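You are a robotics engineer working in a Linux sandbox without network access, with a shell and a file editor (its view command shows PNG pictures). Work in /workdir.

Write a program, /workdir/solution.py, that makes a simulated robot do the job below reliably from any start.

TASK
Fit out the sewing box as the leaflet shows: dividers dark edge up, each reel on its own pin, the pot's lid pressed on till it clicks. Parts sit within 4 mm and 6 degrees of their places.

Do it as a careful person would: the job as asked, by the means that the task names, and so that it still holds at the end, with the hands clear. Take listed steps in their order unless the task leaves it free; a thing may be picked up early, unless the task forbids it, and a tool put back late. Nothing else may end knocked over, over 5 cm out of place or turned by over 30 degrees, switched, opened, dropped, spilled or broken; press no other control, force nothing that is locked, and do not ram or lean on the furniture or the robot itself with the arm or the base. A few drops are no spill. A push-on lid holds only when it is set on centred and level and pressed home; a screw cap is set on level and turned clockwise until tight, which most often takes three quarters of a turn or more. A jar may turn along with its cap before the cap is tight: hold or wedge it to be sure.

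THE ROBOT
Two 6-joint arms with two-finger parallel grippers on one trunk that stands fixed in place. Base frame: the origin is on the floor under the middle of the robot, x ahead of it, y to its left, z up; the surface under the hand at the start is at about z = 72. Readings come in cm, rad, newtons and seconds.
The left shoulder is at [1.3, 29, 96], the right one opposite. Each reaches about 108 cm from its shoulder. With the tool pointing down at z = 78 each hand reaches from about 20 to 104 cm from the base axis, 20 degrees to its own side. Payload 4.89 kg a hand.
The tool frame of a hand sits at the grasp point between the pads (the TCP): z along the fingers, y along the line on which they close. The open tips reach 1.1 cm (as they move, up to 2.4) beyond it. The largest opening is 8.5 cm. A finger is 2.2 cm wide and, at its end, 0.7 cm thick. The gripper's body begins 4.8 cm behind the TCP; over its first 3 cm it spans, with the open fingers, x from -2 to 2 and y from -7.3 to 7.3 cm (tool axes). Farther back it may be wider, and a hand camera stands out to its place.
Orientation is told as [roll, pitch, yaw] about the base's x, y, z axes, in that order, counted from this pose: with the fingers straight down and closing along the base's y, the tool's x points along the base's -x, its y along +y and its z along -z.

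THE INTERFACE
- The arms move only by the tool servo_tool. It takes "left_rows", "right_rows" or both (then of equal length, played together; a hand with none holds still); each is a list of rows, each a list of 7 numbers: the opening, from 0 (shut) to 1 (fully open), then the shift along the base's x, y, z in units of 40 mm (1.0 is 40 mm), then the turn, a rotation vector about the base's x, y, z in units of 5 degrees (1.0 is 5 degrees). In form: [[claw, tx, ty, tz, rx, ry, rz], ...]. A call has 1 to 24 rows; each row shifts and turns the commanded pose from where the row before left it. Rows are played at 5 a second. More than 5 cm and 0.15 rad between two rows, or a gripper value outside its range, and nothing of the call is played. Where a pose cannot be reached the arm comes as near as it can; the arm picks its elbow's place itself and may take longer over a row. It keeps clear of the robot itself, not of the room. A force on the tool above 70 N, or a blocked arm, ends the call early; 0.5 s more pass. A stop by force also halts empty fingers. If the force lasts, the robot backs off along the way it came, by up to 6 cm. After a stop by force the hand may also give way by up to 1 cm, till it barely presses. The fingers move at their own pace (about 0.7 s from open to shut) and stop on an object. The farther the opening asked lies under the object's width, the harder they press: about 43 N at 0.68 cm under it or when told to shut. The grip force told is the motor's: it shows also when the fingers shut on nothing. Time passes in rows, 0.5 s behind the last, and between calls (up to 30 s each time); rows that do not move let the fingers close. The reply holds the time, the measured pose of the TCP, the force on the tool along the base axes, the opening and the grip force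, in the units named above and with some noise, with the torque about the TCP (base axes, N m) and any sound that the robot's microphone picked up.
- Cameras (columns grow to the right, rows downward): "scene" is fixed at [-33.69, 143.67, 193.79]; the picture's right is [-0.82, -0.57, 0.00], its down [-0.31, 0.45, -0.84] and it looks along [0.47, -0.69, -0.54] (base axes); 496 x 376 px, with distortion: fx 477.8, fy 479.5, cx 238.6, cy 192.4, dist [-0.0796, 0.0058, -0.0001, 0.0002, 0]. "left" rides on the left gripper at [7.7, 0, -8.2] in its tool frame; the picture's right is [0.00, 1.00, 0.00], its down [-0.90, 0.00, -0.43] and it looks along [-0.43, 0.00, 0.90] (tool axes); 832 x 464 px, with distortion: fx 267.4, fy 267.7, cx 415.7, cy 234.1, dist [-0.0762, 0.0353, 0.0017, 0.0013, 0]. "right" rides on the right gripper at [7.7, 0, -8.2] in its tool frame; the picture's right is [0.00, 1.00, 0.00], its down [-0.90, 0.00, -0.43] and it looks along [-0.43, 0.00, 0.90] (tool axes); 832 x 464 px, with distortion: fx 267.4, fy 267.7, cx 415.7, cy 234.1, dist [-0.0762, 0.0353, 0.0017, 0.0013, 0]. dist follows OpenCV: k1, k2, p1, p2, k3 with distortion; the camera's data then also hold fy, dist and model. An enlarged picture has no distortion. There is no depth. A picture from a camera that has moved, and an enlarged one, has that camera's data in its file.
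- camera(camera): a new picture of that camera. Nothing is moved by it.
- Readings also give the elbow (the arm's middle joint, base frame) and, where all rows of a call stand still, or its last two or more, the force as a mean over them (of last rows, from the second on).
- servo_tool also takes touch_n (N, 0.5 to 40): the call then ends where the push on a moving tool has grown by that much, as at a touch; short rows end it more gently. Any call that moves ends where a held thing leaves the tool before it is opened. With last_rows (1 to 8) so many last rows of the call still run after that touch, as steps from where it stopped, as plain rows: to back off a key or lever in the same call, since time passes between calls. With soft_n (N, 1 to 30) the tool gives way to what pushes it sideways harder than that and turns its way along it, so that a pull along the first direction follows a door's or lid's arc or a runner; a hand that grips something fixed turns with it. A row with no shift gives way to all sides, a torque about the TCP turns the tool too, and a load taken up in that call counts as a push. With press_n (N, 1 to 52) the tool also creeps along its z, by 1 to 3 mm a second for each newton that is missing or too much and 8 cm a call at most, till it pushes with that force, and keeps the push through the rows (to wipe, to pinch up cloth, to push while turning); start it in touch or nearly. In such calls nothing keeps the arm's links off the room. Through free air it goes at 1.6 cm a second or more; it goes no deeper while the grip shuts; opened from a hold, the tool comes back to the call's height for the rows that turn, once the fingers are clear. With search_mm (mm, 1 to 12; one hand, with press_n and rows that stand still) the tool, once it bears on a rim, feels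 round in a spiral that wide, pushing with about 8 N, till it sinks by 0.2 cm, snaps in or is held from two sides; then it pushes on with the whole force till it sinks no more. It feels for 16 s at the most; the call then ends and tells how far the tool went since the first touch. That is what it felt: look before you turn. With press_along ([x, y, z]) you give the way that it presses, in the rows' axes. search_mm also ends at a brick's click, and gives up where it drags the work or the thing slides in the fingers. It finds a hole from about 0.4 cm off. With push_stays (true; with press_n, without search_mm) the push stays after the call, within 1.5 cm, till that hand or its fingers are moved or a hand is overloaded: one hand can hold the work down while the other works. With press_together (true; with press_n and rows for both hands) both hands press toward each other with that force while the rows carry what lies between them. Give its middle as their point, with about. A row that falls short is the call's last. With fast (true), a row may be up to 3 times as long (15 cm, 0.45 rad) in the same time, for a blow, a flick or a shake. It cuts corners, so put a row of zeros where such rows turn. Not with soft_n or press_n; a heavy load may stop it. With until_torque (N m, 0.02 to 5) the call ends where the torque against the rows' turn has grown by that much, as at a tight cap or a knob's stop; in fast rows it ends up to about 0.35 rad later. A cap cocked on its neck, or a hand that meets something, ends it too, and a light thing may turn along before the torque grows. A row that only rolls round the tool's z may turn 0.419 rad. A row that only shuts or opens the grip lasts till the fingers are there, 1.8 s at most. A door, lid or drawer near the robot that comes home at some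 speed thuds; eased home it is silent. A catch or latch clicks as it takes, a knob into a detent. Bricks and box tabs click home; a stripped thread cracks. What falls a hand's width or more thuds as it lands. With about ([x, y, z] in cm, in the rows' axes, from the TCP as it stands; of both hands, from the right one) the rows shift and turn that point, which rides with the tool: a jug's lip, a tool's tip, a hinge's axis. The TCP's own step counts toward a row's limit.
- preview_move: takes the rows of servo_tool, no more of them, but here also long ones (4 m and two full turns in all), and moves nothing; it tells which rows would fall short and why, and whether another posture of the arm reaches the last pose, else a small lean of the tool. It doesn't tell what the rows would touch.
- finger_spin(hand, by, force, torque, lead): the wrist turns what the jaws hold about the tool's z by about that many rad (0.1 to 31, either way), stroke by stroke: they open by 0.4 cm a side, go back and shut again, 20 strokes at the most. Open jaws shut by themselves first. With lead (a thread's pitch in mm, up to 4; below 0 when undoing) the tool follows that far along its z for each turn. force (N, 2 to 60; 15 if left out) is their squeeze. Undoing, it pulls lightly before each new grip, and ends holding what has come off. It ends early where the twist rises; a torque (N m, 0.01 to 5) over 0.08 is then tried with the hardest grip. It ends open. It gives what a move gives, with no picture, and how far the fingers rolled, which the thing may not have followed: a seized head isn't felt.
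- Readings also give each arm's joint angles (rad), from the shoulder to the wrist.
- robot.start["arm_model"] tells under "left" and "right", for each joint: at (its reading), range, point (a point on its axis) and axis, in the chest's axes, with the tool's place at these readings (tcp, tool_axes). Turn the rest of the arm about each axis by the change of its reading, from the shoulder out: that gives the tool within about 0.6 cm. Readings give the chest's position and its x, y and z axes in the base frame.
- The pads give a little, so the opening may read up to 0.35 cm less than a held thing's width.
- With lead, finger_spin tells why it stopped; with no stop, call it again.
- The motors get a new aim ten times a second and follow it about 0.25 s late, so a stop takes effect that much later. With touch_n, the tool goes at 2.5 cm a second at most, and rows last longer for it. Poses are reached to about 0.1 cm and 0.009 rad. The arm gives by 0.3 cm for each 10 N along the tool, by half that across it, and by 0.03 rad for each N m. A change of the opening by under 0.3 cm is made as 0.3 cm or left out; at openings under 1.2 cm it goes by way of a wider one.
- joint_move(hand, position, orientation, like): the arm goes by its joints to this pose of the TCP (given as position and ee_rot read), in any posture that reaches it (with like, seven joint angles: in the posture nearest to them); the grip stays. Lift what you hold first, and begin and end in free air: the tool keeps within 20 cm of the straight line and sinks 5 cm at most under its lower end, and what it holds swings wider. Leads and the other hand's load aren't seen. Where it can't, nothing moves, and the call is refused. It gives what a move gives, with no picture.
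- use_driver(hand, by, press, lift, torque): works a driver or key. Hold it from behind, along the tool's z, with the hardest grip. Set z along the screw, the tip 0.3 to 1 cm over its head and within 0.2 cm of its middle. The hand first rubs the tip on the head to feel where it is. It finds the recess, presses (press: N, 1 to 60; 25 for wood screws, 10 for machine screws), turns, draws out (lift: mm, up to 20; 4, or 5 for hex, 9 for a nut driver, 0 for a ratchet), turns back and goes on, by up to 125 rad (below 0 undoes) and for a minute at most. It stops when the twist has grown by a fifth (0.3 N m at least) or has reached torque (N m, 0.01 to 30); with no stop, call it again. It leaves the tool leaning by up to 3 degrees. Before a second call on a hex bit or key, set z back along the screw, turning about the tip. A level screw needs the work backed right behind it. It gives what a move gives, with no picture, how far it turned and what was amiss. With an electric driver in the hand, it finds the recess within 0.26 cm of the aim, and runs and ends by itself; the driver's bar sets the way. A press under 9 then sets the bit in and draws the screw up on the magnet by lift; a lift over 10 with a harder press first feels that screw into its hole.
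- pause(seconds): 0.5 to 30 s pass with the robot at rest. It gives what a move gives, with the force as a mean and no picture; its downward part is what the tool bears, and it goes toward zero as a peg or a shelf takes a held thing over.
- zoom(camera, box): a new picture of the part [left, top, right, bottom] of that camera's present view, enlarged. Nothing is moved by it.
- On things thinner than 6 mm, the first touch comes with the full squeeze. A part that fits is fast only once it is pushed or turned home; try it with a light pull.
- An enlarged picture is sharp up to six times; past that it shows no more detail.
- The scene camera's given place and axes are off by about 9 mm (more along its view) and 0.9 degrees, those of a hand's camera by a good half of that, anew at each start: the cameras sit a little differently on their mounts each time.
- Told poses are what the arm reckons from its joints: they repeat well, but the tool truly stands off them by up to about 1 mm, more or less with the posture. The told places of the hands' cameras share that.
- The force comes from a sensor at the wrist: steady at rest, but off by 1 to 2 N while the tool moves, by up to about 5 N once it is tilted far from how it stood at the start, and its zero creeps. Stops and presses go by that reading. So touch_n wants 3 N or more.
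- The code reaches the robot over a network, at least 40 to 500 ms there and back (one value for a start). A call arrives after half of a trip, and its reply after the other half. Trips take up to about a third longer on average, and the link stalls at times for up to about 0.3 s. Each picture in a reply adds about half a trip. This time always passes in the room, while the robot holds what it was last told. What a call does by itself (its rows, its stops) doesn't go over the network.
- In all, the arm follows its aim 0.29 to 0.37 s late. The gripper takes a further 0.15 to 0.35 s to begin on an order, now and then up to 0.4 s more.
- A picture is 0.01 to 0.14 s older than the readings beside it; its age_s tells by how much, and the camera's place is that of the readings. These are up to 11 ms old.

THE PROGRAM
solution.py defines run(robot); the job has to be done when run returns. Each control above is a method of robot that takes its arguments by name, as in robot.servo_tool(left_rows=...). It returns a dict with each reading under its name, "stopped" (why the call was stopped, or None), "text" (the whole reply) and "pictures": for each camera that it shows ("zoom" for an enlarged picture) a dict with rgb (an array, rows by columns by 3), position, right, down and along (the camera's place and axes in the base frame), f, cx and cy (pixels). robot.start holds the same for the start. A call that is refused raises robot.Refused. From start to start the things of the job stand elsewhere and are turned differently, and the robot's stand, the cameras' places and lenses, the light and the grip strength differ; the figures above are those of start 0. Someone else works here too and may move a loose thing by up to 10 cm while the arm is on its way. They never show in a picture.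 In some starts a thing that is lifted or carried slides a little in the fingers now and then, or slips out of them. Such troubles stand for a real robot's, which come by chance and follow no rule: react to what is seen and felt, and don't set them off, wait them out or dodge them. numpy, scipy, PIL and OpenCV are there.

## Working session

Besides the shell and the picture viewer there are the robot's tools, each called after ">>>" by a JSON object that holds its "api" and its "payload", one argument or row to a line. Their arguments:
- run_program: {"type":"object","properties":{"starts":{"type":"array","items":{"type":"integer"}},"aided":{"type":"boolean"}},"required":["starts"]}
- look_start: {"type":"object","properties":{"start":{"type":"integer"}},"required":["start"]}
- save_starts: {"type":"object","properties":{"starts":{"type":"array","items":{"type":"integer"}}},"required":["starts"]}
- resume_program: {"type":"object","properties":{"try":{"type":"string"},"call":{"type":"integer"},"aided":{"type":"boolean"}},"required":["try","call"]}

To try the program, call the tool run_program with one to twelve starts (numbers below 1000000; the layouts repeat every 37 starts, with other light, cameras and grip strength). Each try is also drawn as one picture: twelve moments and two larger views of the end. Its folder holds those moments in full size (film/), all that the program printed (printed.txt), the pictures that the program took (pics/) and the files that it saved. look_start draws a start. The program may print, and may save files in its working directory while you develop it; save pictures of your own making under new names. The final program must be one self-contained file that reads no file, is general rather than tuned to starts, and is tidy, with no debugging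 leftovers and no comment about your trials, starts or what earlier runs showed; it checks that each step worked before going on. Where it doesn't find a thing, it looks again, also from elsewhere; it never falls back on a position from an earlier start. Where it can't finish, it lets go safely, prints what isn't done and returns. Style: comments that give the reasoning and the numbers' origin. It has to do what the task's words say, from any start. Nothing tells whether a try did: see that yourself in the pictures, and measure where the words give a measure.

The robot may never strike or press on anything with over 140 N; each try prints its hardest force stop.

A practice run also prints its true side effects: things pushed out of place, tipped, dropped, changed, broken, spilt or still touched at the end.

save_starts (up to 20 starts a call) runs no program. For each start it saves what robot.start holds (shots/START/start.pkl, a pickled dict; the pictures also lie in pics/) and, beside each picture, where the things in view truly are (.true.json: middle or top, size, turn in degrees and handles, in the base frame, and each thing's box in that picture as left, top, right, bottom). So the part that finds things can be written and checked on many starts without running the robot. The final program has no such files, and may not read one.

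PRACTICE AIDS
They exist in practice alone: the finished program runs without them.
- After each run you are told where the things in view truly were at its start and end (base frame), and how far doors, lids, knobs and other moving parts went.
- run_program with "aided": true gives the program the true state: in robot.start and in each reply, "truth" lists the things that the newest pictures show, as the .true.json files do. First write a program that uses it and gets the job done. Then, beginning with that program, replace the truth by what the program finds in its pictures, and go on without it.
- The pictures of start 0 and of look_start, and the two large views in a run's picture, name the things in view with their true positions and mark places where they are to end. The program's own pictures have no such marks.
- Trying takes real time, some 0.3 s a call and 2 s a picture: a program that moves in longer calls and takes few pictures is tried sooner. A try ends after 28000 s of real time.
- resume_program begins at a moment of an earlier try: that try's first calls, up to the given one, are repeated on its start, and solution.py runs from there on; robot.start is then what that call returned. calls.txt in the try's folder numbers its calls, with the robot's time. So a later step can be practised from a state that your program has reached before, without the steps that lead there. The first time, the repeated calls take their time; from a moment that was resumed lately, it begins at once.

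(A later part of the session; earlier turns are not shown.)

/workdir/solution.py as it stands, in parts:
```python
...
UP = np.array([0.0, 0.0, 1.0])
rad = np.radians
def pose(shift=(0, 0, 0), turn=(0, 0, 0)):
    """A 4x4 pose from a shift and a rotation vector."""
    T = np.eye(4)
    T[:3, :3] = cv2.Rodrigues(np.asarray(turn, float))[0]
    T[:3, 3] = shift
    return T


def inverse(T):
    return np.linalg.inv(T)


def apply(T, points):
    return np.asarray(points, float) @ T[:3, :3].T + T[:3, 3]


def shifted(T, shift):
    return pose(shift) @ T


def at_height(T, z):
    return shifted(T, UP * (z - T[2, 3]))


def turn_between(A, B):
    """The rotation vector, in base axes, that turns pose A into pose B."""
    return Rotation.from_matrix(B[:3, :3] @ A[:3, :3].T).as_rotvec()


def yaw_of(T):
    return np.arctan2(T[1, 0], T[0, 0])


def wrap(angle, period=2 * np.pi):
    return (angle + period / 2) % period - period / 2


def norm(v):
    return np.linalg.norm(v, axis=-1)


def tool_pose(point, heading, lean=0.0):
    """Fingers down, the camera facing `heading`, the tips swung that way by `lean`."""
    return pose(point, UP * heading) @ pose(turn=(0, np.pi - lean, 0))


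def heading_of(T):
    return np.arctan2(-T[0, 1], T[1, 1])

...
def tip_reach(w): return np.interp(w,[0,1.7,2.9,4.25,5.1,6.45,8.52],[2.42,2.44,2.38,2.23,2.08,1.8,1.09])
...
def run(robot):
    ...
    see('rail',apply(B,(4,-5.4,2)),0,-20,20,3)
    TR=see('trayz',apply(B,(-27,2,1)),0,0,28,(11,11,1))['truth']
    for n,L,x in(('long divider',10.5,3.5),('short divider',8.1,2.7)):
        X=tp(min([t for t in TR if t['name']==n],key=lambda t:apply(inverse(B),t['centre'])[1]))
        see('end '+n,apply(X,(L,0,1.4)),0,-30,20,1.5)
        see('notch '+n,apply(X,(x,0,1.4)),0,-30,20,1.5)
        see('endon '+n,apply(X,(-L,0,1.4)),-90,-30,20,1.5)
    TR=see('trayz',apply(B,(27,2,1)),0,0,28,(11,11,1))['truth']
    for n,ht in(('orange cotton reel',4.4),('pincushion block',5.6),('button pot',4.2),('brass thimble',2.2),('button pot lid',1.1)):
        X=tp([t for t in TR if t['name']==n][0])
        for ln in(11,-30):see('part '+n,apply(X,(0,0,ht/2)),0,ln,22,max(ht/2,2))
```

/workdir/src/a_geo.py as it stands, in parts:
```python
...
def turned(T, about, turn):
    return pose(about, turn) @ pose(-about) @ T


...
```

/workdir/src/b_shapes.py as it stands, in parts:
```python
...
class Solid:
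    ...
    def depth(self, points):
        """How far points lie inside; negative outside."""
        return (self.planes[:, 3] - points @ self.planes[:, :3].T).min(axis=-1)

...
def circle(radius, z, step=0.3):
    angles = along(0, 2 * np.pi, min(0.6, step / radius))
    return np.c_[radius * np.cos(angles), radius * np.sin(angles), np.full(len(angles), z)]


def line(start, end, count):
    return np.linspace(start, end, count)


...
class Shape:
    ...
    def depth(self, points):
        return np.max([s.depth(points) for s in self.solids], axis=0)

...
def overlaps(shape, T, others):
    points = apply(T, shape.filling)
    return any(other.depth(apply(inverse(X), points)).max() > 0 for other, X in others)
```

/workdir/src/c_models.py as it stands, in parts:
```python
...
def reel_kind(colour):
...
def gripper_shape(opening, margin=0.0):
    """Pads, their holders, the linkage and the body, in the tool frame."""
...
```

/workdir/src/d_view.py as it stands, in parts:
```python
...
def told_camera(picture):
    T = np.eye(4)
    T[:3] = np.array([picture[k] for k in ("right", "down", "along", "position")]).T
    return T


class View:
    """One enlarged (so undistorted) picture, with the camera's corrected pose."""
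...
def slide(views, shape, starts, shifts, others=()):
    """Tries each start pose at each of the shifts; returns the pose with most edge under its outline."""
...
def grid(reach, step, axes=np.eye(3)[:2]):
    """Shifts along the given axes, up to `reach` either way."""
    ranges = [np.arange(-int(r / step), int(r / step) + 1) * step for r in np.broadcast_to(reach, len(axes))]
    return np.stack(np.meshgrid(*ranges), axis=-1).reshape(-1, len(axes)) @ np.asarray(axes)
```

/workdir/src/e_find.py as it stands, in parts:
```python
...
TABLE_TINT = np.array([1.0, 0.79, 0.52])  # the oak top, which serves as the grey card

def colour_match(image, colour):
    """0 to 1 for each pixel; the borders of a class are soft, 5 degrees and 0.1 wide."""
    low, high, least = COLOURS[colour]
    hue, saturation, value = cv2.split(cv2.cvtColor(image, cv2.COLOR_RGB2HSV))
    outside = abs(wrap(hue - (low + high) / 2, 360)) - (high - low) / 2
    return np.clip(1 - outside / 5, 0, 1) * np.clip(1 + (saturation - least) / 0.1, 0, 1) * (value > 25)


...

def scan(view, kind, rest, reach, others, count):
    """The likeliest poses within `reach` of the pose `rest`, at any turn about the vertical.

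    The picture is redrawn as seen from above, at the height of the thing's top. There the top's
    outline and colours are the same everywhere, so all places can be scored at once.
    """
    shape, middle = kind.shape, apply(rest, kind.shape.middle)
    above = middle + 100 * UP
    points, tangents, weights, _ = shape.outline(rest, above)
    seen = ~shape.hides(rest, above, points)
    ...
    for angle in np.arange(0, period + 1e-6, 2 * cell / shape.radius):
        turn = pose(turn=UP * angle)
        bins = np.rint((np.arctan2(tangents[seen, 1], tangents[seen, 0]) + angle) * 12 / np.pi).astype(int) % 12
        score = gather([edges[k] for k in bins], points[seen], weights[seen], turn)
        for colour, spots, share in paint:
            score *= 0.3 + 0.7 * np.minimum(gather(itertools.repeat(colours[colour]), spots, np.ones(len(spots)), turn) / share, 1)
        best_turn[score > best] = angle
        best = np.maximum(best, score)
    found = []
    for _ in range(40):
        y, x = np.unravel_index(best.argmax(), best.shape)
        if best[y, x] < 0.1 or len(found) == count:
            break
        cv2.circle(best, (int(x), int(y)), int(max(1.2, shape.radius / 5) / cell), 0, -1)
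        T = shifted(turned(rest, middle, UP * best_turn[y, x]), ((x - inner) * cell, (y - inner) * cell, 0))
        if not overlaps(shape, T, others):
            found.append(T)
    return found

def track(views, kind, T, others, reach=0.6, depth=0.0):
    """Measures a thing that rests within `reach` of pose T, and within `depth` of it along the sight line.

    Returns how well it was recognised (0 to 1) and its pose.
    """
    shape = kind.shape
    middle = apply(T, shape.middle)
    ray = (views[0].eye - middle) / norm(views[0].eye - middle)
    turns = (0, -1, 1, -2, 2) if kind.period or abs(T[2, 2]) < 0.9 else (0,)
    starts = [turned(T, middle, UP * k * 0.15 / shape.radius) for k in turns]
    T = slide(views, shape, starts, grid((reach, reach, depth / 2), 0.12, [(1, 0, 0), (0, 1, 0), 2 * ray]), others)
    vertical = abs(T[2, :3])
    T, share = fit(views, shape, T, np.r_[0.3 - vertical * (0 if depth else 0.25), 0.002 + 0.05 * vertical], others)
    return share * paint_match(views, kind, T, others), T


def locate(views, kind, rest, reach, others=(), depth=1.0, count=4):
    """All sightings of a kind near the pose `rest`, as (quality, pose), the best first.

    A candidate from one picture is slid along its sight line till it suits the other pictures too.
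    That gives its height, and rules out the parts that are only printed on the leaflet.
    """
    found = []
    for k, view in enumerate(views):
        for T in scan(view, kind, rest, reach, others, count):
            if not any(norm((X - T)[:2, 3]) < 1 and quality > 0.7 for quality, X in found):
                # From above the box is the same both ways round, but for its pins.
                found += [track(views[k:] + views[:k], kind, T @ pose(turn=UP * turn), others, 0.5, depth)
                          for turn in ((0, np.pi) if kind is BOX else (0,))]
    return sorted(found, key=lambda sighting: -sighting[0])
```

```bash
cd /workdir && python - <<'E'
s=open('src/e_find.py').read()
s=s.replace("def scan(view, kind, rest, reach, others, count):","def scan(view, kind, rest, reach):").replace('"""The likeliest poses within','"""Yields the likeliest poses within')
a=s.index("    found = []\n    for _ in range(40)");b=s.index("def track")
s=s[:a]+'''    for _ in range(60):
        y, x = np.unravel_index(best.argmax(), best.shape)
        if best[y, x] < 0.1:
            return
        cv2.circle(best, (int(x), int(y)), int(max(1.2, shape.radius / 5) / cell), 0, -1)
        yield shifted(turned(rest, middle, UP * best_turn[y, x]), ((x - inner) * cell, (y - inner) * cell, 0))


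'''+s[b:]
a=s.index("        for T in scan(view, kind, rest, reach, others, count):")
s=s[:a]+'''        fresh = (T for T in scan(view, kind, rest, reach)
                 if not overlaps(kind.shape, T, [*others, *((kind.shape, X) for quality, X in found if quality > SURE)]))
        for T in itertools.islice(fresh, count):
            # From above the box is the same both ways round, but for its pins.
            found += [track(views[k:] + views[:k], kind, T @ pose(turn=UP * turn), others, 0.5, depth)
                      for turn in ((0, np.pi) if kind is BOX else (0,))]
    return sorted(found, key=lambda sighting: -sighting[0])
'''
s=s.replace('''

def colour_match''','''# A part in plain sight scores 0.7 to 1; clutter seldom reaches 0.5.
SEEN, SURE = 0.55, 0.8


def colour_match''',1)
open('src/e_find.py','w').write(s)
E
cat > src/f_hand.py <<'E'


# --------------------------------------------------------------------------- an arm

OPEN = 8.52  # the opening that a gripper value of 1 gives
STILL = (np.zeros(3), np.zeros(3))


class Trouble(Exception):
    """A step did not work out. The caller looks at what there is and tries anew."""


class Hand:
    """One arm with its gripper and its camera. `T` is the tool's measured pose."""

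    def __init__(self, robot, name):
        self.robot, self.name = robot, name
        model = robot.start["arm_model"][name]
        points, axes = np.array(model["point"]), np.array(model["axis"])
        self.base = points[0] + robot.start["chest position"]
        self.span = norm(np.cross(points[[3, 4]] - points[[1, 3]], axes[1])).sum()
        self.offset = (points[5] - points[0]) @ axes[1]
        self.knuckle = abs((points[6] - points[5]) @ axes[5])
        self.length = abs((model["tcp"] - points[5]) @ axes[6])
        self.asked, self.sounds = OPEN, []
        self.read(robot.start)
        self.lens = robot.start["pictures"][name]
        self.mount = inverse(self.T) @ told_camera(self.lens)
        # These are found by Job.calibrate.
        self.correction, self.gains, self.table, self.calibrated = np.eye(4), np.ones(3), TABLE, False

    def read(self, reply):
        self.T = pose(reply[self.name + "_position"])
        self.T[:3, :3] = Rotation.from_euler("xyz", reply[self.name + "_ee_rot"]).as_matrix() @ np.diag([-1, 1, -1])
        self.opening = reply[self.name + "_opening"]
        self.force = np.array(reply[self.name + "_wrist_force"])
        self.torque = np.array(reply[self.name + "_wrist_torque"])
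        self.sounds += [text for text in reply["text"].splitlines() if text.startswith("heard")]
        return reply["stopped"]

    def bearing(self, T):
        """The direction of the upright plane in which the arm bends, and the wrist as seen from the base."""
        wrist = T[:3, 3] - self.length * T[:3, 2] - self.base
        return np.arctan2(wrist[1], wrist[0]) - np.arcsin(np.clip(self.offset / norm(wrist[:2]), -1, 1)), wrist

    def roll(self, T):
        return wrap(heading_of(T) - self.bearing(T)[0])

    def reaches(self, T):
        """Whether the elbow stays short of straight and of folded (12 cm), and the wrist of its stops (3.05 rad)."""
        bearing, wrist = self.bearing(T)
        side = np.array([-np.sin(bearing), np.cos(bearing), 0])
        knuckle = np.cross(T[:3, 2], side)
        stretch = norm(wrist - self.offset * side - self.knuckle * knuckle / norm(knuckle))
        return 14 < stretch < self.span - 1.5 and abs(self.roll(T)) < 2.7

    def play(self, steps, **options):
        """Plays (shift, turn) steps in the tool's units of 4 cm and 5 degrees. Returns why it stopped early."""
        claw = min(max(self.asked / OPEN, 0), 1)
        rows = [[float(x) for x in (claw, *(shift / 4), *(np.degrees(turn) / 5))] for shift, turn in steps]
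        for k in range(0, len(rows), 24):
            stopped = self.read(self.robot.servo_tool(**{self.name + "_rows": rows[k:k + 24]}, **options))
            if stopped:
                return stopped
        return None

    def path(self, goals, pace):
        """Steps along straight lines; the tool rolls the way round that avoids the wrist's stops."""
        steps = []
        for A, B in zip([self.T, *goals], goals):
            first, last = (self.bearing(T)[0] + self.roll(T) for T in (A, B))
            tilt = turn_between(pose(turn=-UP * first) @ A, pose(turn=-UP * last) @ B)
            shift = B[:3, 3] - A[:3, 3]
            n = int(max(norm(shift) / pace, np.hypot(last - first, norm(tilt)) / min(0.12, pace / 15))) + 1
            stages = [pose(turn=UP * (first + (last - first) * t)) @ pose(turn=tilt * t) for t in np.linspace(0, 1, n + 1)]
            steps += [(shift / n, turn_between(a, b)) for a, b in zip(stages, stages[1:])]
        return steps

    def go(self, *goals, pace=3.0):
        """Moves through free air and makes sure that it got there."""
        for legs in (goals, goals[-1:]):
            stopped = self.play(self.path(legs, pace) + [STILL])
            if stopped:
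                raise Trouble(f"the {self.name} arm was stopped: {stopped}")
            if norm((self.T - goals[-1])[:3, 3]) < 0.3:
                return
        raise Trouble(f"the {self.name} arm did not get to its goal")

    def feel(self, *goals, force=5.0, pace=0.2):
        """Moves slowly and stops at a touch; returns whether it met something."""
        return self.play(self.path(goals, pace), touch_n=force) is not None

    def settle(self, goal, tolerance=0.035):
        """Works off what friction in the joints leaves over; a gain under 1 keeps that from hunting."""
        for _ in range(6):
            shift, turn = (goal - self.T)[:3, 3], turn_between(self.T, goal)
            if norm(shift[:2]) < tolerance and abs(shift[2]) < 0.08 and abs(turn).max() < 0.007:
                return
            self.play([(0.7 * shift, 0.6 * turn * (abs(turn) > 0.004))])
            tolerance += 0.005

    def jaws(self, width):
        self.asked = width
        self.play([STILL, STILL])

    def view_pose(self, point, heading, lean, distance):
        """The pose that shows `point` 14 degrees off the camera's axis, where the fingers do not hide it."""
        T = tool_pose((0, 0, 0), heading, lean)
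        sight = distance * np.array([0, -np.sin(rad(14)), np.cos(rad(14))])
        return shifted(T, point - apply(T @ self.mount, sight))

    def look(self, points=None, margin=1.0):
        """A picture, enlarged so that it just holds the points with a margin in cm."""
        size = np.array(self.lens["rgb"].shape[1::-1])
        low, high = np.zeros(2), size
        if points is not None:
            q = apply(inverse(self.T @ self.mount @ self.correction), points)
            scale, centre = self.lens["f"] / np.maximum(q[:, 2:], 1), [self.lens["cx"], self.lens["cy"]]
            low = np.clip(((q[:, :2] - margin) * scale).min(axis=0) + centre, 0, size)
            high = np.clip(((q[:, :2] + margin) * scale).max(axis=0) + centre, 0, size)
        half = size / 2 * np.clip(((high - low) / size).max(), 1 / 6, 1)
        middle = np.clip((low + high) / 2, half, size - half)
        reply = self.robot.zoom(camera=self.name, box=[int(x) for x in (*(middle - half), *(middle + half))])
        picture = reply["pictures"]["zoom"]
        self.T = told_camera(picture) @ inverse(self.mount)
        return View(picture, self.correction, self.gains, self.T, self.opening)
E
cat > src/g_job.py <<'E'


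# --------------------------------------------------------------------------- the job

CLEAR = 7.5  # over the table nothing stands higher than the pincushion in the box, 6.6 cm


@dataclass(eq=False)
class Part:
    name: str
    kind: Kind
    seat: np.ndarray  # where it belongs, in the box's frame
    side: int  # the side of the box on which it is looked for first
    pose: np.ndarray = None  # where it was last seen while loose
    fitted: np.ndarray = None  # where it sits in the box's frame, once that has been checked
    avoid: list = field(default_factory=list)  # headings from which taking it has failed


def leaflet():
    """The parts and their places, in the leaflet's order."""
    def seat(column, row, z=FLOOR, yaw=np.pi / 2):
        return pose((column * PITCH_X, row * PITCH_Y, z), UP * yaw)

    parts = [Part(f"{name} long divider", LONG, seat(0, row, yaw=0), -1) for name, row in (("back", 0.5), ("front", -0.5))]
    parts += [Part(f"{name} short divider", SHORT, seat(column, 0), -1) for name, column in (("left", -0.5), ("right", 0.5))]
    for row, colours in ((1, ("red", "orange", "yellow")), (0, ("green", "blue", "purple"))):
        parts += [Part(f"{colour} reel", reel_kind(colour), seat(k - 1, row), 1) for k, colour in enumerate(colours)]
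    return parts + [Part("pincushion", CUSHION, seat(-0.996, -0.995), 1), Part("button pot", POT, seat(0, -1), 1),
                    Part("thimble", THIMBLE, seat(1, -1, PEG_TOP - 2.0), 1), Part("lid", LID, seat(0, -1, 4.45), 1)]


def twins(kind, T):
    """All the poses in which the thing looks as it does at T."""
    return [T @ pose(turn=UP * a) for a in np.arange(0, 6.28, kind.period or rad(15))]


def grip_pose(kind, lean):
    """The tool's pose in the part's frame. The pads, 1.1 cm to each side, are centred on what they cover."""
    lowest = kind.clear + 1.1 * abs(np.sin(lean))
    middle = (lowest + min(kind.height, 4.4)) / 2
    return tool_pose((kind.grip_x, 0, middle), 0, lean) @ pose(UP * ((middle - lowest) / np.cos(lean) - tip_reach(kind.width)))


def deviation(kind, T, seat):
    """How far a part's middle is from its place, and by what angle it is off."""
    angle = min(norm(turn_between(X, seat)) for X in twins(kind, T)) if kind.period else np.arccos(min(T[:3, 2] @ seat[:3, 2], 1))
    return norm(apply(T - seat, kind.shape.middle)), angle


class Job:
    def __init__(self, robot):
        self.hands = [Hand(robot, name) for name in ("left", "right")]
        self.hand = self.hands[0]  # the one at work; the other is parked
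        self.parts = leaflet()
        self.box = None
        self.held = None  # the pose, in the tool's frame, of the part in the fingers

    # ---- getting about

    @property
    def forward(self):
        return yaw_of(self.box) + np.pi / 2

    def contents(self, but=None):
        return [(p.kind.shape, self.box @ p.fitted) for p in self.parts if p is not but and p.fitted is not None]

    def things(self, but=None):
        loose = [(p.kind.shape, p.pose) for p in self.parts if p is not but and p.pose is not None]
        return [(BOX.shape, self.box), *self.contents(but), *loose]

    def travel(self, goal):
        """Up, across and down, with the fingertips (2.5 cm under the TCP) above everything."""
        hand = self.hand
        lowest = hand.table + CLEAR + 2.5
        hand.go(at_height(hand.T, max(hand.T[2, 3], lowest)), at_height(goal, max(goal[2, 3], lowest)), goal)

    def park(self, hand):
        """Out to its own side, clear of the other arm and higher than the leaflet (27 cm)."""
        height = hand.table + 36
        rest = tool_pose((hand.base[0] + 40, hand.base[1] + 8 * np.sign(hand.base[1]), height), 0)
        rise = at_height(hand.T, height)
        for _ in range(10):
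            if not hand.reaches(rise):
                rise = shifted(rise, 0.1 * (rest - rise)[:3, 3])
        hand.go(at_height(hand.T, max(hand.T[2, 3], hand.table + CLEAR + 2.5)), rise, rest, pace=4)

    def use(self, hand):
        if hand is not self.hand:
            self.park(self.hand)
            self.hand = hand
        if not hand.calibrated:
            self.calibrate()

    def nearest_hand(self, point):
        return min(self.hands, key=lambda hand: norm((point - hand.base)[:2]) - 10 * (hand is self.hand))

    def view_from(self, point, turn, lean, distance):
        """Moves the camera over a point, leaning more or less where the reach wants that."""
        hand = self.hand
        for extra in (0, 10, -10, 20, -20, 30):
            goal = hand.view_pose(point, self.forward + rad(turn), rad(lean + extra), distance)
            if -25 <= lean + extra <= 45 and hand.reaches(goal):
                hand.asked = OPEN
                self.travel(goal)
                return True
        return False

    # ---- the box

    def find_box(self):
        """Looks out from the parking places, first ahead and then to the sides."""
        for turn in (0, -0.7, 0.7):
            found = []
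            for hand in self.hands:
                self.park(hand)
                heading = turn * np.sign(hand.base[1])
                hand.go(tool_pose(hand.T[:3, 3], heading))
                ahead = pose(hand.T[:3, 3] + (15 * np.cos(heading), 15 * np.sin(heading), 0))
                found += locate([hand.look()], BOX, at_height(ahead, hand.table), 55, depth=1.8, count=2)
            quality, T = max(found, key=lambda sighting: sighting[0], default=(0, None))
            if quality > SEEN:
                self.box = T
                return
        raise Trouble("the box is not in sight")

    def calibrate(self):
        """Finds how the camera truly sits on the hand: from all sides it must see the box in one place.

        Turning about the vertical shows its sideways errors, and leaning shows those along the tool.
        """
        hand, sightings, tints = self.hand, [], []
        rim = BOX.paint[0][1][::8]
        table = np.vstack([line((-10, y, 0), (10, y, 0), 20) for y in (-13, -12, -11, 11, 12, 13)])

        def misfit(x):
            box, correction = pose(x[:3], UP * x[3]), pose(x[4:7], x[7:])
            gaps = [apply(told @ correction @ seen - box, rim).ravel() / 0.05 for told, seen in sightings]
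            # The mounts are stated to be off by about 0.5 cm and 0.5 degrees.
            return np.concatenate([*gaps, x[4:7] / 0.5, x[7:] / 0.01, [(x[2] - TABLE) / 0.3]])

        gap = np.inf
        for turn, lean, distance in ((0, 5, 32), (0, 30, 22), (70, 10, 25), (0, -15, 24), (-70, 10, 25), (-30, 25, 22), (30, 25, 22)):
            if len(sightings) == 5 or not self.view_from(apply(self.box, UP * 2.5), turn, lean, distance):
                continue
            view = hand.look(apply(self.box, BOX.shape.corners), 1 if sightings else 6)
            found = locate([view], BOX, at_height(self.box, hand.table), 12, depth=1.8, count=1)
            if not found:
                continue
            self.box = self.box if found[0][0] < 0.4 else found[0][1]
            T, share = fit([view], BOX.shape, found[0][1], [1, 1, 1, 0.03, 0.03, 0.03], self.contents(), (0.3, 0.2, 0.12, 0.08, 0.06))
            if share > SEEN:
                sightings.append((view.told, inverse(view.camera) @ T))
                tints.append(view.colours(apply(T, table), [(BOX.shape, T)]) / hand.gains)
                x = least_squares(misfit, np.r_[T[:3, 3], yaw_of(T), np.zeros(6)], x_scale="jac").x
                self.box, hand.correction, hand.table = pose(x[:3], UP * x[3]), pose(x[4:7], x[7:]), x[2]
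                gap = 0.05 * abs(misfit(x)[:-7]).max()
        if len(sightings) < 3 or gap > 0.25:
            raise Trouble(f"the {hand.name} camera's views of the box do not agree")
        tints = np.vstack(tints)
        hand.gains = np.clip(TABLE_TINT / np.median(tints / (tints[:, :1] + 1e-3), axis=0), 0.85, 1.15)
        hand.calibrated = True

    def check_box(self, view):
        """Measures the box anew. It is light, and gives way a little at each part."""
        if not self.refit_box(view):
            for _, T in locate([view], BOX, self.box, 14, depth=0, count=2)[:1]:
                before, self.box = self.box, T
                if self.refit_box(view):
                    return
                self.box = before
            raise Trouble("the box is not where it was")

    def refit_box(self, view):
        _, T = track([view], BOX, self.box, self.blockers(), 0.4)
        T, share = fit([view], BOX.shape, T, [0.2, 0.2, 0.1, 0.002, 0.002, 0.02], self.blockers(), (0.08, 0.06))
        if share > SEEN:
            self.box = pose(apply(T, UP * RIM) - UP * RIM, UP * yaw_of(T))
        return share > SEEN

    def blockers(self):
        return self.contents() + ([] if self.held is None else [(self.part.kind.shape, self.hand.T @ self.held)])

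    # ---- finding and taking a part

    def survey(self, point, turn=0, reach=14):
        """Looks at a patch of the table from two places and notes all the loose parts on it."""
        self.use(self.nearest_hand(point))
        hand, rest = self.hand, pose((*point[:2], self.hand.table + TRAY_FLOOR), UP * self.forward)
        patch = apply(rest, [(x, y, z) for x in (-reach, reach) for y in (-reach, reach) for z in (0, 3)])
        views = [hand.look(patch, 0) for lean in (0, 25) if self.view_from(rest[:3, 3], turn, lean, 2.2 * reach)]
        waiting = [p for p in self.parts if p.fitted is None]
        for part in waiting:
            if views and part.pose is not None and norm((part.pose - rest)[:2, 3]) < reach + 2:
                part.pose = None
        kinds = dict.fromkeys(p.kind for p in waiting if p.pose is None)
        found = [(*sighting, kind) for kind in kinds
                 for sighting in locate(views, kind, rest, reach + 2, self.things(), count=4 if kind in (LONG, SHORT, THIMBLE) else 2)]
        # The surest sightings claim their room first; long dividers before the short ones that would fit into them.
        for quality, T, kind in sorted(found, key=lambda s: -s[0] - 0.1 * (s[2] is LONG)):
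            part = next((p for p in waiting if p.kind is kind and p.pose is None), None)
            if part and quality > SEEN and not overlaps(kind.shape, T, self.things()):
                part.pose = self.set_down(T)

    def set_down(self, T):
        """Levels a measured pose on the table or a tray, whichever is nearer."""
        z = min(self.hand.table, self.hand.table + TRAY_FLOOR, key=lambda z: abs(z - T[2, 3]))
        return pose((*T[:2, 3], z), UP * yaw_of(T))

    def find(self, part, hint):
        """Searches where it was last, on its side of the box, and then all round."""
        def beside(x, y):
            return apply(self.box, (x * part.side, y, 0))

        searches = [] if hint is None else [(hint, 0, 14), (hint, 40, 18)]
        searches += [(beside(27, 2), 0, 14), (beside(27, 2), -40, 18)]
        searches += [(beside(x, y), 0, 16) for x, y in ((45, 2), (27, -16), (0, -16), (-27, 2))]
        for search in searches:
            if part.pose is None:
                self.survey(*search)
        if part.pose is None:
            raise Trouble("it is not in sight")

    def best_twin(self, hand, part, T, grip, opening, avoid=()):
        """Of the like poses of a part, the one at which a grip has room and is reached; and its cost."""
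        obstacles = np.vstack([apply(X, np.vstack([shape.edges[:, :3], shape.corners, shape.filling])) for shape, X in self.things(part)])
        obstacles = obstacles[norm(obstacles - T[:3, 3]) < 10]
        gripper, options = gripper_shape(opening), [(np.inf, T)]
        for X in twins(part.kind, T):
            tool = X @ grip
            if hand.reaches(tool) and hand.reaches(shifted(tool, UP * (CLEAR + 1))):
                clash = gripper.depth(apply(inverse(tool), obstacles)).max(initial=-0.15) + 0.15
                # Facing the back of the box keeps the camera away from the leaflet.
                cost = abs(wrap(heading_of(tool) - self.forward + 0.1)) + 5 * clash
                cost += 2 * sum(abs(wrap(heading_of(tool) - heading)) < 0.6 for heading in avoid)
                options.append((cost, X))
        return min(options, key=lambda option: option[0])

    def plan(self, part):
        """Chooses the hand and the grip: upright if the reach allows, else leaning."""
        options = []
        for hand, lean in itertools.product(self.hands, rad([0, 5, 10, 15, 20, -10])):
            grip = grip_pose(part.kind, lean)
            taking, source = self.best_twin(hand, part, part.pose, grip, part.kind.width + 1.2, part.avoid)
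            putting, seat = self.best_twin(hand, part, self.box @ part.seat, grip, part.kind.width + 0.5)
            cost = taking + putting + 2 * abs(lean) + 0.8 * (hand is not self.hand)
            options.append((cost, hand, grip, source, inverse(self.box) @ seat))
        cost, hand, grip, source, seat = min(options, key=lambda option: option[0])
        if cost == np.inf:
            raise Trouble("no hand reaches both it and its place")
        part.pose, part.seat = source, seat
        self.use(hand)
        return grip

    def recheck(self, part, reach):
        """A close look at a loose part. Returns how far it is from where it was thought to be."""
        view = self.hand.look(apply(part.pose, part.kind.shape.corners), reach + 0.5)
        quality, T = track([view], part.kind, self.set_down(part.pose), self.things(part), reach)
        before, part.pose = part.pose, self.set_down(T)
        if quality < SEEN - 0.1:
            part.pose = None
            raise Trouble("it is no longer where it was")
        return norm(apply(part.pose - before, part.kind.shape.corners)[:, :2]).max()

    def take(self, part):
        kind = part.kind
        for _ in range(3):
            grip, hand = self.plan(part), self.hand
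            hand.asked = min(kind.width + 3.5, OPEN)
            self.travel(at_height(part.pose @ grip, hand.table + CLEAR + 2.5))
            if self.recheck(part, 1.0) < 0.6:
                break
        goal = part.pose @ grip
        hand.asked = kind.width + 1.2
        hand.go(at_height(goal, hand.T[2, 3]))
        hand.settle(at_height(goal, hand.T[2, 3]), 0.06)
        if hand.feel(goal, force=5, pace=0.4) and hand.T[2, 3] > goal[2, 3] + 0.3:
            part.avoid.append(heading_of(goal))
            raise Trouble("the fingers met something on their way down")
        if self.recheck(part, 0.5) > 0.35:
            raise Trouble("it has been moved")
        self.held = inverse(hand.T) @ part.pose
        hand.jaws(kind.width - 0.6)
        self.check_grip(part)
        self.source, part.pose = part.pose, None
        hand.go(shifted(hand.T, UP * 1.5), pace=0.6)

    def check_grip(self, part):
        if abs(self.hand.opening - part.kind.width) > 0.3:
            raise Trouble("it is not in the fingers")

    # ---- putting a part in

    def over_seat(self, part, height):
        """The tool pose that holds the part over its place, with its foot at this height over the table."""
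        return self.box @ at_height(part.seat, height) @ inverse(self.held)

    def measure_held(self, part, levelled=False):
        """Measures the box and the part in the fingers from one camera pose, so that the camera's errors cancel."""
        hand, shape = self.hand, part.kind.shape
        self.check_grip(part)
        wide = hand.look(apply(self.box, BOX.shape.corners))
        close = hand.look(apply(hand.T @ self.held, shape.edges[shape.edges[:, 0] < 2.5 - 6 * (shape.radius > 8), :3]))
        views, T = [close], hand.T @ self.held
        # Between the pads it can slide along and down, and swing about the line on which they close.
        slack = [0.3, 0.1, 0.005 if levelled else 0.3, 0.005, 0.001 if levelled else 0.05, 0.01]
        best, share = fit(views, shape, slide(views, shape, [T], grid(0.25, 0.05, hand.T[:3, :2].T)), slack)
        if not levelled:
            pads = apply(hand.T, UP * (tip_reach(hand.opening) - 0.8))
            starts = [turned(best, pads, hand.T[:3, 1] * k * 0.2 / shape.radius) for k in range(-6, 7)]
            moved = fit(views, shape, slide(views, shape, starts, grid(1.5, 0.08, hand.T[:3, [0, 2]].T)), slack)
            if moved[1] > share + 0.08:
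                best, share = moved
        if share < 0.3:
            raise Trouble("it cannot be made out in the fingers")
        self.held = inverse(hand.T) @ best
        self.check_box(wide)

    def line_up(self, part):
        """Carries the part over its place and down to 1 cm above it, looking after each move."""
        hand = self.hand
        high = self.over_seat(part, CLEAR + 0.5)
        hand.go(at_height(hand.T, high[2, 3]), high, pace=2.5)
        goal = self.over_seat(part, part.kind.entry + 1.5)
        for _ in range(4):
            if hand.feel(goal, force=5, pace=0.4):
                hand.go(shifted(hand.T, UP * 1.0), pace=0.5)
            self.measure_held(part)
            goal = self.over_seat(part, part.kind.entry + 1.0)
            if norm((goal - hand.T)[:2, 3]) < 0.6 and norm(turn_between(hand.T, goal)) < 0.06:
                return
            high = self.over_seat(part, CLEAR + 0.5)
            hand.go(at_height(hand.T, high[2, 3]), high, pace=1.5)
        raise Trouble("it does not come to rest over its place")

    def gap(self, part):
        """How far the held part's foot is above its seat."""
        return (self.hand.T @ self.held - self.box @ part.seat)[2, 3]

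    def lower(self, part, nudge):
        """Straight down over a pin or into a compartment."""
        hand = self.hand
        start = shifted(self.over_seat(part, part.kind.entry + 0.35), nudge)
        hand.feel(start)
        hand.settle(start)
        end = shifted(hand.T, -UP * (self.gap(part) + 0.3))
        if not hand.feel(shifted(hand.T, -UP * 0.8), force=4, pace=0.1):
            hand.feel(end, force=5, pace=0.2)

    def lower_divider(self, part, nudge):
        """A divider has 0.4 mm of play at each end and no lead-in there, so it goes in one end first."""
        hand, half = self.hand, part.kind.shape.corners[:, 0].max()
        # Laid on the rim beside its grooves, it squares itself in the fingers and shows its true height.
        inward = -self.box[:3, :2] @ np.sign(part.seat[:2, 3].round(1))
        start = shifted(self.over_seat(part, RIM + 0.5), inward)
        hand.feel(at_height(start, hand.T[2, 3]), start)
        if not hand.feel(shifted(hand.T, -UP * 1.5), force=10, pace=0.12):
            raise Trouble("it did not come down on the rim")
        T = hand.T @ self.held
        self.held = inverse(hand.T) @ pose((*T[:2, 3], self.box[2, 3] + RIM), UP * yaw_of(T))
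        hand.go(shifted(hand.T, UP * 0.9), self.over_seat(part, RIM + 0.9), pace=0.5)
        self.measure_held(part, levelled=True)

        def slanted(height, push):
            """The near end's foot at this height and this far toward its wall; the far end 0.6 cm higher."""
            level = shifted(self.box @ at_height(part.seat, height) @ pose((-push, 0, 0)), nudge)
            return turned(level, apply(level, (-half, 0, 0)), -level[:3, 1] * 0.3 / half) @ inverse(self.held)

        hand.feel(slanted(RIM + 0.3, -0.13))
        hand.settle(slanted(RIM + 0.3, -0.13))
        if hand.feel(slanted(RIM - 0.3, -0.13), force=4, pace=0.1):
            return
        # With the near end pressed against its wall, the far end has all the play to itself.
        hand.feel(slanted(RIM - 0.3, 0.15), slanted(RIM - 1.0, 0.2), force=8, pace=0.1)
        hand.feel(shifted(self.over_seat(part, RIM - 1.1), nudge - 0.12 * (self.box @ part.seat)[:3, 0]), force=6, pace=0.1)
        hand.feel(shifted(hand.T, -UP * (self.gap(part) + 0.4)), force=9, pace=0.15)

    def put_in(self, part):
        hand = self.hand
        for x, y in ((0, 0), (0, 0), (0.1, 0.1), (-0.1, -0.1), (0.1, -0.1), (-0.1, 0.1)):
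            self.line_up(part)
            (self.lower_divider if part.kind in (LONG, SHORT) else self.lower)(part, self.box[:3, :2] @ (x, y))
            self.check_grip(part)
            if self.gap(part) < 0.25:
                part.pose = hand.T @ self.held
                self.let_go()
                return
        raise Trouble("it does not go into its place")

    def let_go(self):
        """Opens no wider than a compartment allows, and rises clear."""
        hand, self.held = self.hand, None
        hand.jaws(hand.opening + 0.55)
        hand.play(hand.path([at_height(hand.T, max(hand.T[2, 3], hand.table + CLEAR + 3.5))], 1.0) + [STILL])

    def check_seat(self, part):
        """Looks whether the part sits where it should: well within the task's 4 mm and 6 degrees."""
        hand, kind = self.hand, part.kind
        hand.jaws(OPEN)
        view = hand.look(apply(self.box, BOX.shape.corners))
        part.pose, part.fitted = None, part.seat
        self.check_box(view)
        seat = self.box @ part.seat
        T, share = fit([view], kind.shape, seat, [0.15, 0.15, 0.1, 0.01, 0.02, 0.02], self.things(part), (0.3, 0.2, 0.1, 0.07))
        off, angle = deviation(kind, T, seat)
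        if share < 0.4 or off > 0.3 or angle > rad(3):
            print(f"CHECK {part.name} {share:.2f} {off:.2f} {np.degrees(angle):.1f}")
        else:
            part.fitted = inverse(self.box) @ T

    def press_lid(self, part):
        """Presses on the lid's middle with both fingertips, harder each time, till it clicks."""
        hand = self.hand
        hand.jaws(1.5)
        top = apply(self.box @ part.fitted, UP * (LID.height + tip_reach(1.5)))
        goal = tool_pose(top, self.forward)
        self.travel(shifted(goal, UP * 1.5))
        hand.feel(shifted(goal, -UP * 0.5), force=4, pace=0.12)
        for force in (15, 25, 35, 45, 52):
            if not self.clicked():
                hand.play([STILL] * 6, press_n=force)
        hand.feel(shifted(hand.T, UP * 0.5), force=40)
        self.let_go()
        if not self.clicked():
            raise Trouble("it did not click")

    def clicked(self):
        return any("snap" in sound or "click" in sound for sound in self.hand.sounds)

    def recover(self, part):
        """After a trouble: a part that is still held goes back to where it was taken; the hand rises clear."""
        hand = self.hand
        if self.held is not None and part.pose is None and abs(hand.opening - part.kind.width) < 0.3:
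            back = self.source @ inverse(self.held)
            high = shifted(back, UP * CLEAR)
            hand.go(at_height(hand.T, high[2, 3]), high, pace=2.5)
            hand.settle(high)
            hand.feel(shifted(back, -UP * 0.5), pace=0.3)
            part.pose = self.source
        self.let_go()

    def fit_part(self, part):
        self.part, hint = part, None
        for _ in range(4):
            try:
                self.find(part, hint)
                self.take(part)
                self.hand.sounds.clear()
                self.put_in(part)
                self.check_seat(part)
                if part.kind is LID:
                    self.press_lid(part)
                return True
            except Trouble as trouble:
                print(f"{part.name}: {trouble}")
                hint = self.hand.T[:3, 3]
                self.recover(part)
        return False

    def work(self):
        self.find_box()
        for part in self.parts:
            if not self.fit_part(part):
                break
        self.view_from(apply(self.box, UP * 2.5), 0, 5, 26)
        self.hand.look(apply(self.box, BOX.shape.corners))


def run(robot):
    Job(robot).work()
E
cat > src/z_shim.py <<'E'


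# ---- DEV SHIM
import pickle, inspect, time as _time
np.set_printoptions(precision=2, suppress=True, linewidth=200)
_REC = []; _LOG = open('log.txt', 'w'); _S = dict(t=0, depth=0, truth=None, calls=0, job=None)
def _log(*a): print('%5.0f c%-4d' % (_S['t'], _S['calls']) + '  ' * _S['depth'], *a, file=_LOG, flush=True)
def _p(T): return '%s%s' % (T[:3, 3].round(2), np.degrees(Rotation.from_matrix(T[:3, :3]).as_euler('xyz')).round(1))
class _Robot:
    def __init__(s, r): s.r = r; s.start = r.start; s.Refused = r.Refused
    def __getattr__(s, n):
        def f(**k):
            _S['calls'] += 1
            r = getattr(s.r, n)(**k); _S['t'] = r.get('time', _S['t']); _S['reply'] = r
            for l in r['text'].splitlines():
                if l.startswith('heard'): _log('!', l)
            if r.get('stopped') and 'as much as' not in r['stopped']: _log('! STOP', r['stopped'])
            return r
        return f
def _wrap(cls, name, after=None, before=True):
    f = getattr(cls, name)
    def g(s, *a, **k):
        if before: _log(name, *[x.name for x in a if hasattr(x, 'name')])
        _S['depth'] += before
        try: r = f(s, *a, **k)
        except Trouble as e:
            if not getattr(e, 'told', 0): _log('! TROUBLE', e); e.told = 1
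            raise
        finally: _S['depth'] -= before
        if after: after(s, r, *a, **k)
        return r
    setattr(cls, name, g)
def _look(h, v, *a, **k):
    r = _S['reply']; j = _S['job']; part = getattr(j, 'part', None)
    tag = [f.function for f in inspect.stack(0) if f.function not in ('g', '_look', '<listcomp>')][0]
    _REC.append(dict(tag=tag, part=part and part.name, hand=h.name, T=h.T, opening=h.opening, truth=r.get('truth'), corr=h.correction, gains=h.gains, table=h.table, box=j.box, held=j.held, call=_S['calls'],
        parts={p.name: (p.seat, p.pose, p.fitted) for p in j.parts}, pic={k: x for k, x in r['pictures']['zoom'].items() if k != 'rgb'}))
    _log('look', len(_REC) - 1, tag)
def _state(h):
    j = _S['job']
    return 'F%s M%s op %.2f ' % (h.force, h.torque, h.opening) + (_p(inverse(j.box @ j.part.seat) @ h.T @ j.held) if j.held is not None else 'z %.2f' % (h.T[2, 3] - h.table))
_fit, _track = fit, track
def fit(views, shape, start, *a, **k):
    T, s = _fit(views, shape, start, *a, **k)
    if inspect.stack(0)[1].function != 'track': _log('fit', 'box' if shape is BOX.shape else 'part', '%.2f' % s, _p(inverse(start) @ T))
    return T, s
def track(views, kind, start, *a, **k):
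    q, T = _track(views, kind, start, *a, **k)
    if inspect.stack(0)[1].function != 'locate': _log('track', 'box' if kind is BOX else 'part', '%.2f' % q, _p(inverse(start) @ T))
    return q, T
_locate = locate
def locate(views, kind, *a, **k):
    F = _locate(views, kind, *a, **k)
    if F and F[0][0] > .4 or kind is BOX: _log('locate', next((p.name for p in _S['job'].parts if p.kind is kind), 'box'), *['%.2f%s' % (q, T[:3, 3].round(1)) for q, T in F[:4] if q > .35])
    return F
_wrap(Hand, 'look', _look, False)
_wrap(Hand, 'feel', lambda h, r, *a, **k: _log('feel', r, k, _state(h)), False)
_wrap(Hand, 'settle', lambda h, r, *a, **k: _log('settle', _state(h)), False)
_wrap(Hand, 'jaws', lambda h, r, *a, **k: _log('jaws', a, _state(h)), False)
_wrap(Job, 'calibrate', lambda j, r, *a: _log('calibrated', j.hand.name, _p(j.hand.correction), 'box', _p(j.box), j.hand.gains))
_wrap(Job, 'measure_held', lambda j, r, *a, **k: _log('held', _p(j.held), _state(j.hand)), False)
_wrap(Job, 'plan', lambda j, r, *a, **k: _log('plan', j.hand.name, _p(r)), False)
for _n in 'find_box survey take line_up lower lower_divider check_seat press_lid recover fit_part inspect stand_up press_down'.split():
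    if hasattr(Job, _n): _wrap(Job, _n)
_wrap(Job, '__init__', lambda j, r, *a: _S.update(job=j), False)
_run = run
def run(robot):
    t0 = _time.process_time()
    try: _run(_Robot(robot))
    finally: pickle.dump(_REC, open('rec.pkl', 'wb')); _log('cpu', _time.process_time() - t0)
E
cat > build.sh <<'E'
#!/bin/sh
cd /workdir
if [ "$1" = final ]; then cat src/[a-k]_*.py > solution.py; else cat src/[a-k]_*.py src/z_shim.py > solution.py; fi
python -m py_compile solution.py && wc -l solution.py
E
chmod +x build.sh; ./build.sh
```

```text
1286 solution.py
```

>>> {"api": "run_program", "payload": {
  "starts": [0,3],
  "aided": true
}}

```text
start 0: the program ran to its end; ended at 680 s after 377 calls; force stops 0; side effects: none; picture: runs/009_start0/film.png
truly, at the start (base frame, cm): sewing box middle [68.0, -9.8, 74.7], turned -87.0 degrees; long divider middle [66.8, 16.5, 73.9], turned -90.0 degrees; short divider middle [62.4, 16.5, 73.9], turned -90.0 degrees; long divider middle [75.6, 16.5, 73.9], turned -90.0 degrees; short divider middle [71.2, 16.5, 73.9], turned -90.0 degrees; red cotton reel middle [76.0, -40.5, 74.7], turned -90.0 degrees; orange cotton reel middle [69.5, -28.7, 74.7], turned -90.0 degrees; yellow cotton reel middle [76.0, -46.3, 74.7], turned -90.0 degrees; green cotton reel middle [76.0, -28.7, 74.7], turned -90.0 degrees; blue cotton reel middle [69.5, -34.5, 74.7], turned -90.0 degrees; purple cotton reel middle [76.0, -34.5, 74.7], turned -90.0 degrees; pincushion block middle [62.6, -30.5, 75.3], turned -90.0 degrees; button pot middle [62.6, -39.5, 74.6], turned -90.0 degrees; brass thimble middle [62.4, -46.3, 73.6], turned -90.0 degrees; button pot lid middle [69.3, -43.7, 73.1], turned -90.0 degrees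; notions tray middle [69.0, -37.5, 72.8], turned -90.0 degrees
truly, at the end (base frame, cm): sewing box middle [67.7, -9.5, 74.7], turned -87.0 degrees; long divider middle [70.4, -9.4, 74.4], turned -87.0 degrees; short divider middle [67.5, -6.1, 74.4], turned 3.0 degrees; long divider middle [65.0, -9.7, 74.4], turned -87.0 degrees; short divider middle [67.9, -13.1, 74.4], turned 3.0 degrees; red cotton reel middle [72.8, -2.3, 75.2], turned -90.0 degrees; orange cotton reel middle [73.1, -9.3, 75.2], turned -90.0 degrees; yellow cotton reel middle [73.5, -16.3, 75.2], turned -90.0 degrees; green cotton reel middle [67.4, -2.6, 75.2], turned -90.0 degrees; blue cotton reel middle [67.8, -9.6, 75.2], turned -90.0 degrees; purple cotton reel middle [68.1, -16.6, 75.2], turned -90.0 degrees; pincushion block middle [62.0, -2.8, 75.8], turned -87.0 degrees; button pot middle [62.6, -9.7, 75.1], turned -90.0 degrees; brass thimble middle [62.7, -16.8, 76.5], turned -91.0 degrees; button pot lid middle [62.6, -9.7, 76.9], turned -120.0 degrees; sewing box leaflet middle [98.6, -12.1, 85.3], turned -90.0 degrees
button pot: it is no longer where it was

start 3: the program ran to its end; ended at 856 s after 461 calls; force stops 0; side effects: none; picture: runs/009_start3/film.png
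truly, at the start (base frame, cm): sewing box middle [55.0, -48.1, 74.7], turned -134.0 degrees; long divider middle [74.5, -27.9, 73.9], turned -136.0 degrees; short divider middle [71.4, -24.7, 73.9], turned -136.0 degrees; long divider middle [80.5, -34.3, 73.9], turned -136.0 degrees; short divider middle [77.5, -31.1, 73.9], turned -136.0 degrees; red cotton reel middle [39.2, -75.3, 74.7], turned -135.0 degrees; orange cotton reel middle [43.0, -62.4, 74.7], turned -135.0 degrees; yellow cotton reel middle [35.1, -79.4, 74.7], turned -135.0 degrees; green cotton reel middle [47.6, -67.0, 74.7], turned -135.0 degrees; blue cotton reel middle [38.9, -66.5, 74.7], turned -135.0 degrees; purple cotton reel middle [43.5, -71.1, 74.7], turned -135.0 degrees; pincushion block middle [36.8, -58.8, 75.3], turned -135.0 degrees; button pot middle [30.5, -65.1, 74.6], turned -135.0 degrees; brass thimble middle [25.5, -69.8, 73.6], turned -135.0 degrees; button pot lid middle [32.2, -72.8, 73.1], turned -135.0 degrees; notions tray middle [36.4, -68.2, 72.8], turned -135.0 degrees
truly, at the end (base frame, cm): sewing box middle [55.0, -47.8, 74.7], turned -135.0 degrees; long divider middle [56.9, -49.7, 74.4], turned -135.0 degrees; short divider middle [57.4, -45.3, 74.4], turned -45.0 degrees; long divider middle [53.1, -45.9, 74.4], turned -135.0 degrees; short divider middle [52.5, -50.3, 74.4], turned -45.0 degrees; red cotton reel middle [63.8, -46.7, 75.2], turned -135.0 degrees; orange cotton reel middle [58.9, -51.6, 75.2], turned -136.0 degrees; yellow cotton reel middle [53.9, -56.6, 75.2], turned -139.0 degrees; green cotton reel middle [60.0, -42.9, 75.2], turned -135.0 degrees; blue cotton reel middle [55.0, -47.9, 75.2], turned -135.0 degrees; purple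 cotton reel middle [50.1, -52.8, 75.2], turned -135.0 degrees; pincushion block middle [56.2, -39.1, 75.8], turned -135.0 degrees; button pot middle [51.2, -44.1, 75.1], turned -136.0 degrees; brass thimble middle [46.2, -49.0, 76.5], turned -135.0 degrees; button pot lid middle [51.2, -44.1, 76.9], turned -150.0 degrees; sewing box leaflet middle [72.4, -69.6, 85.3], turned -137.0 degrees
orange reel: it is no longer where it was
pincushion: it does not go into its place
```

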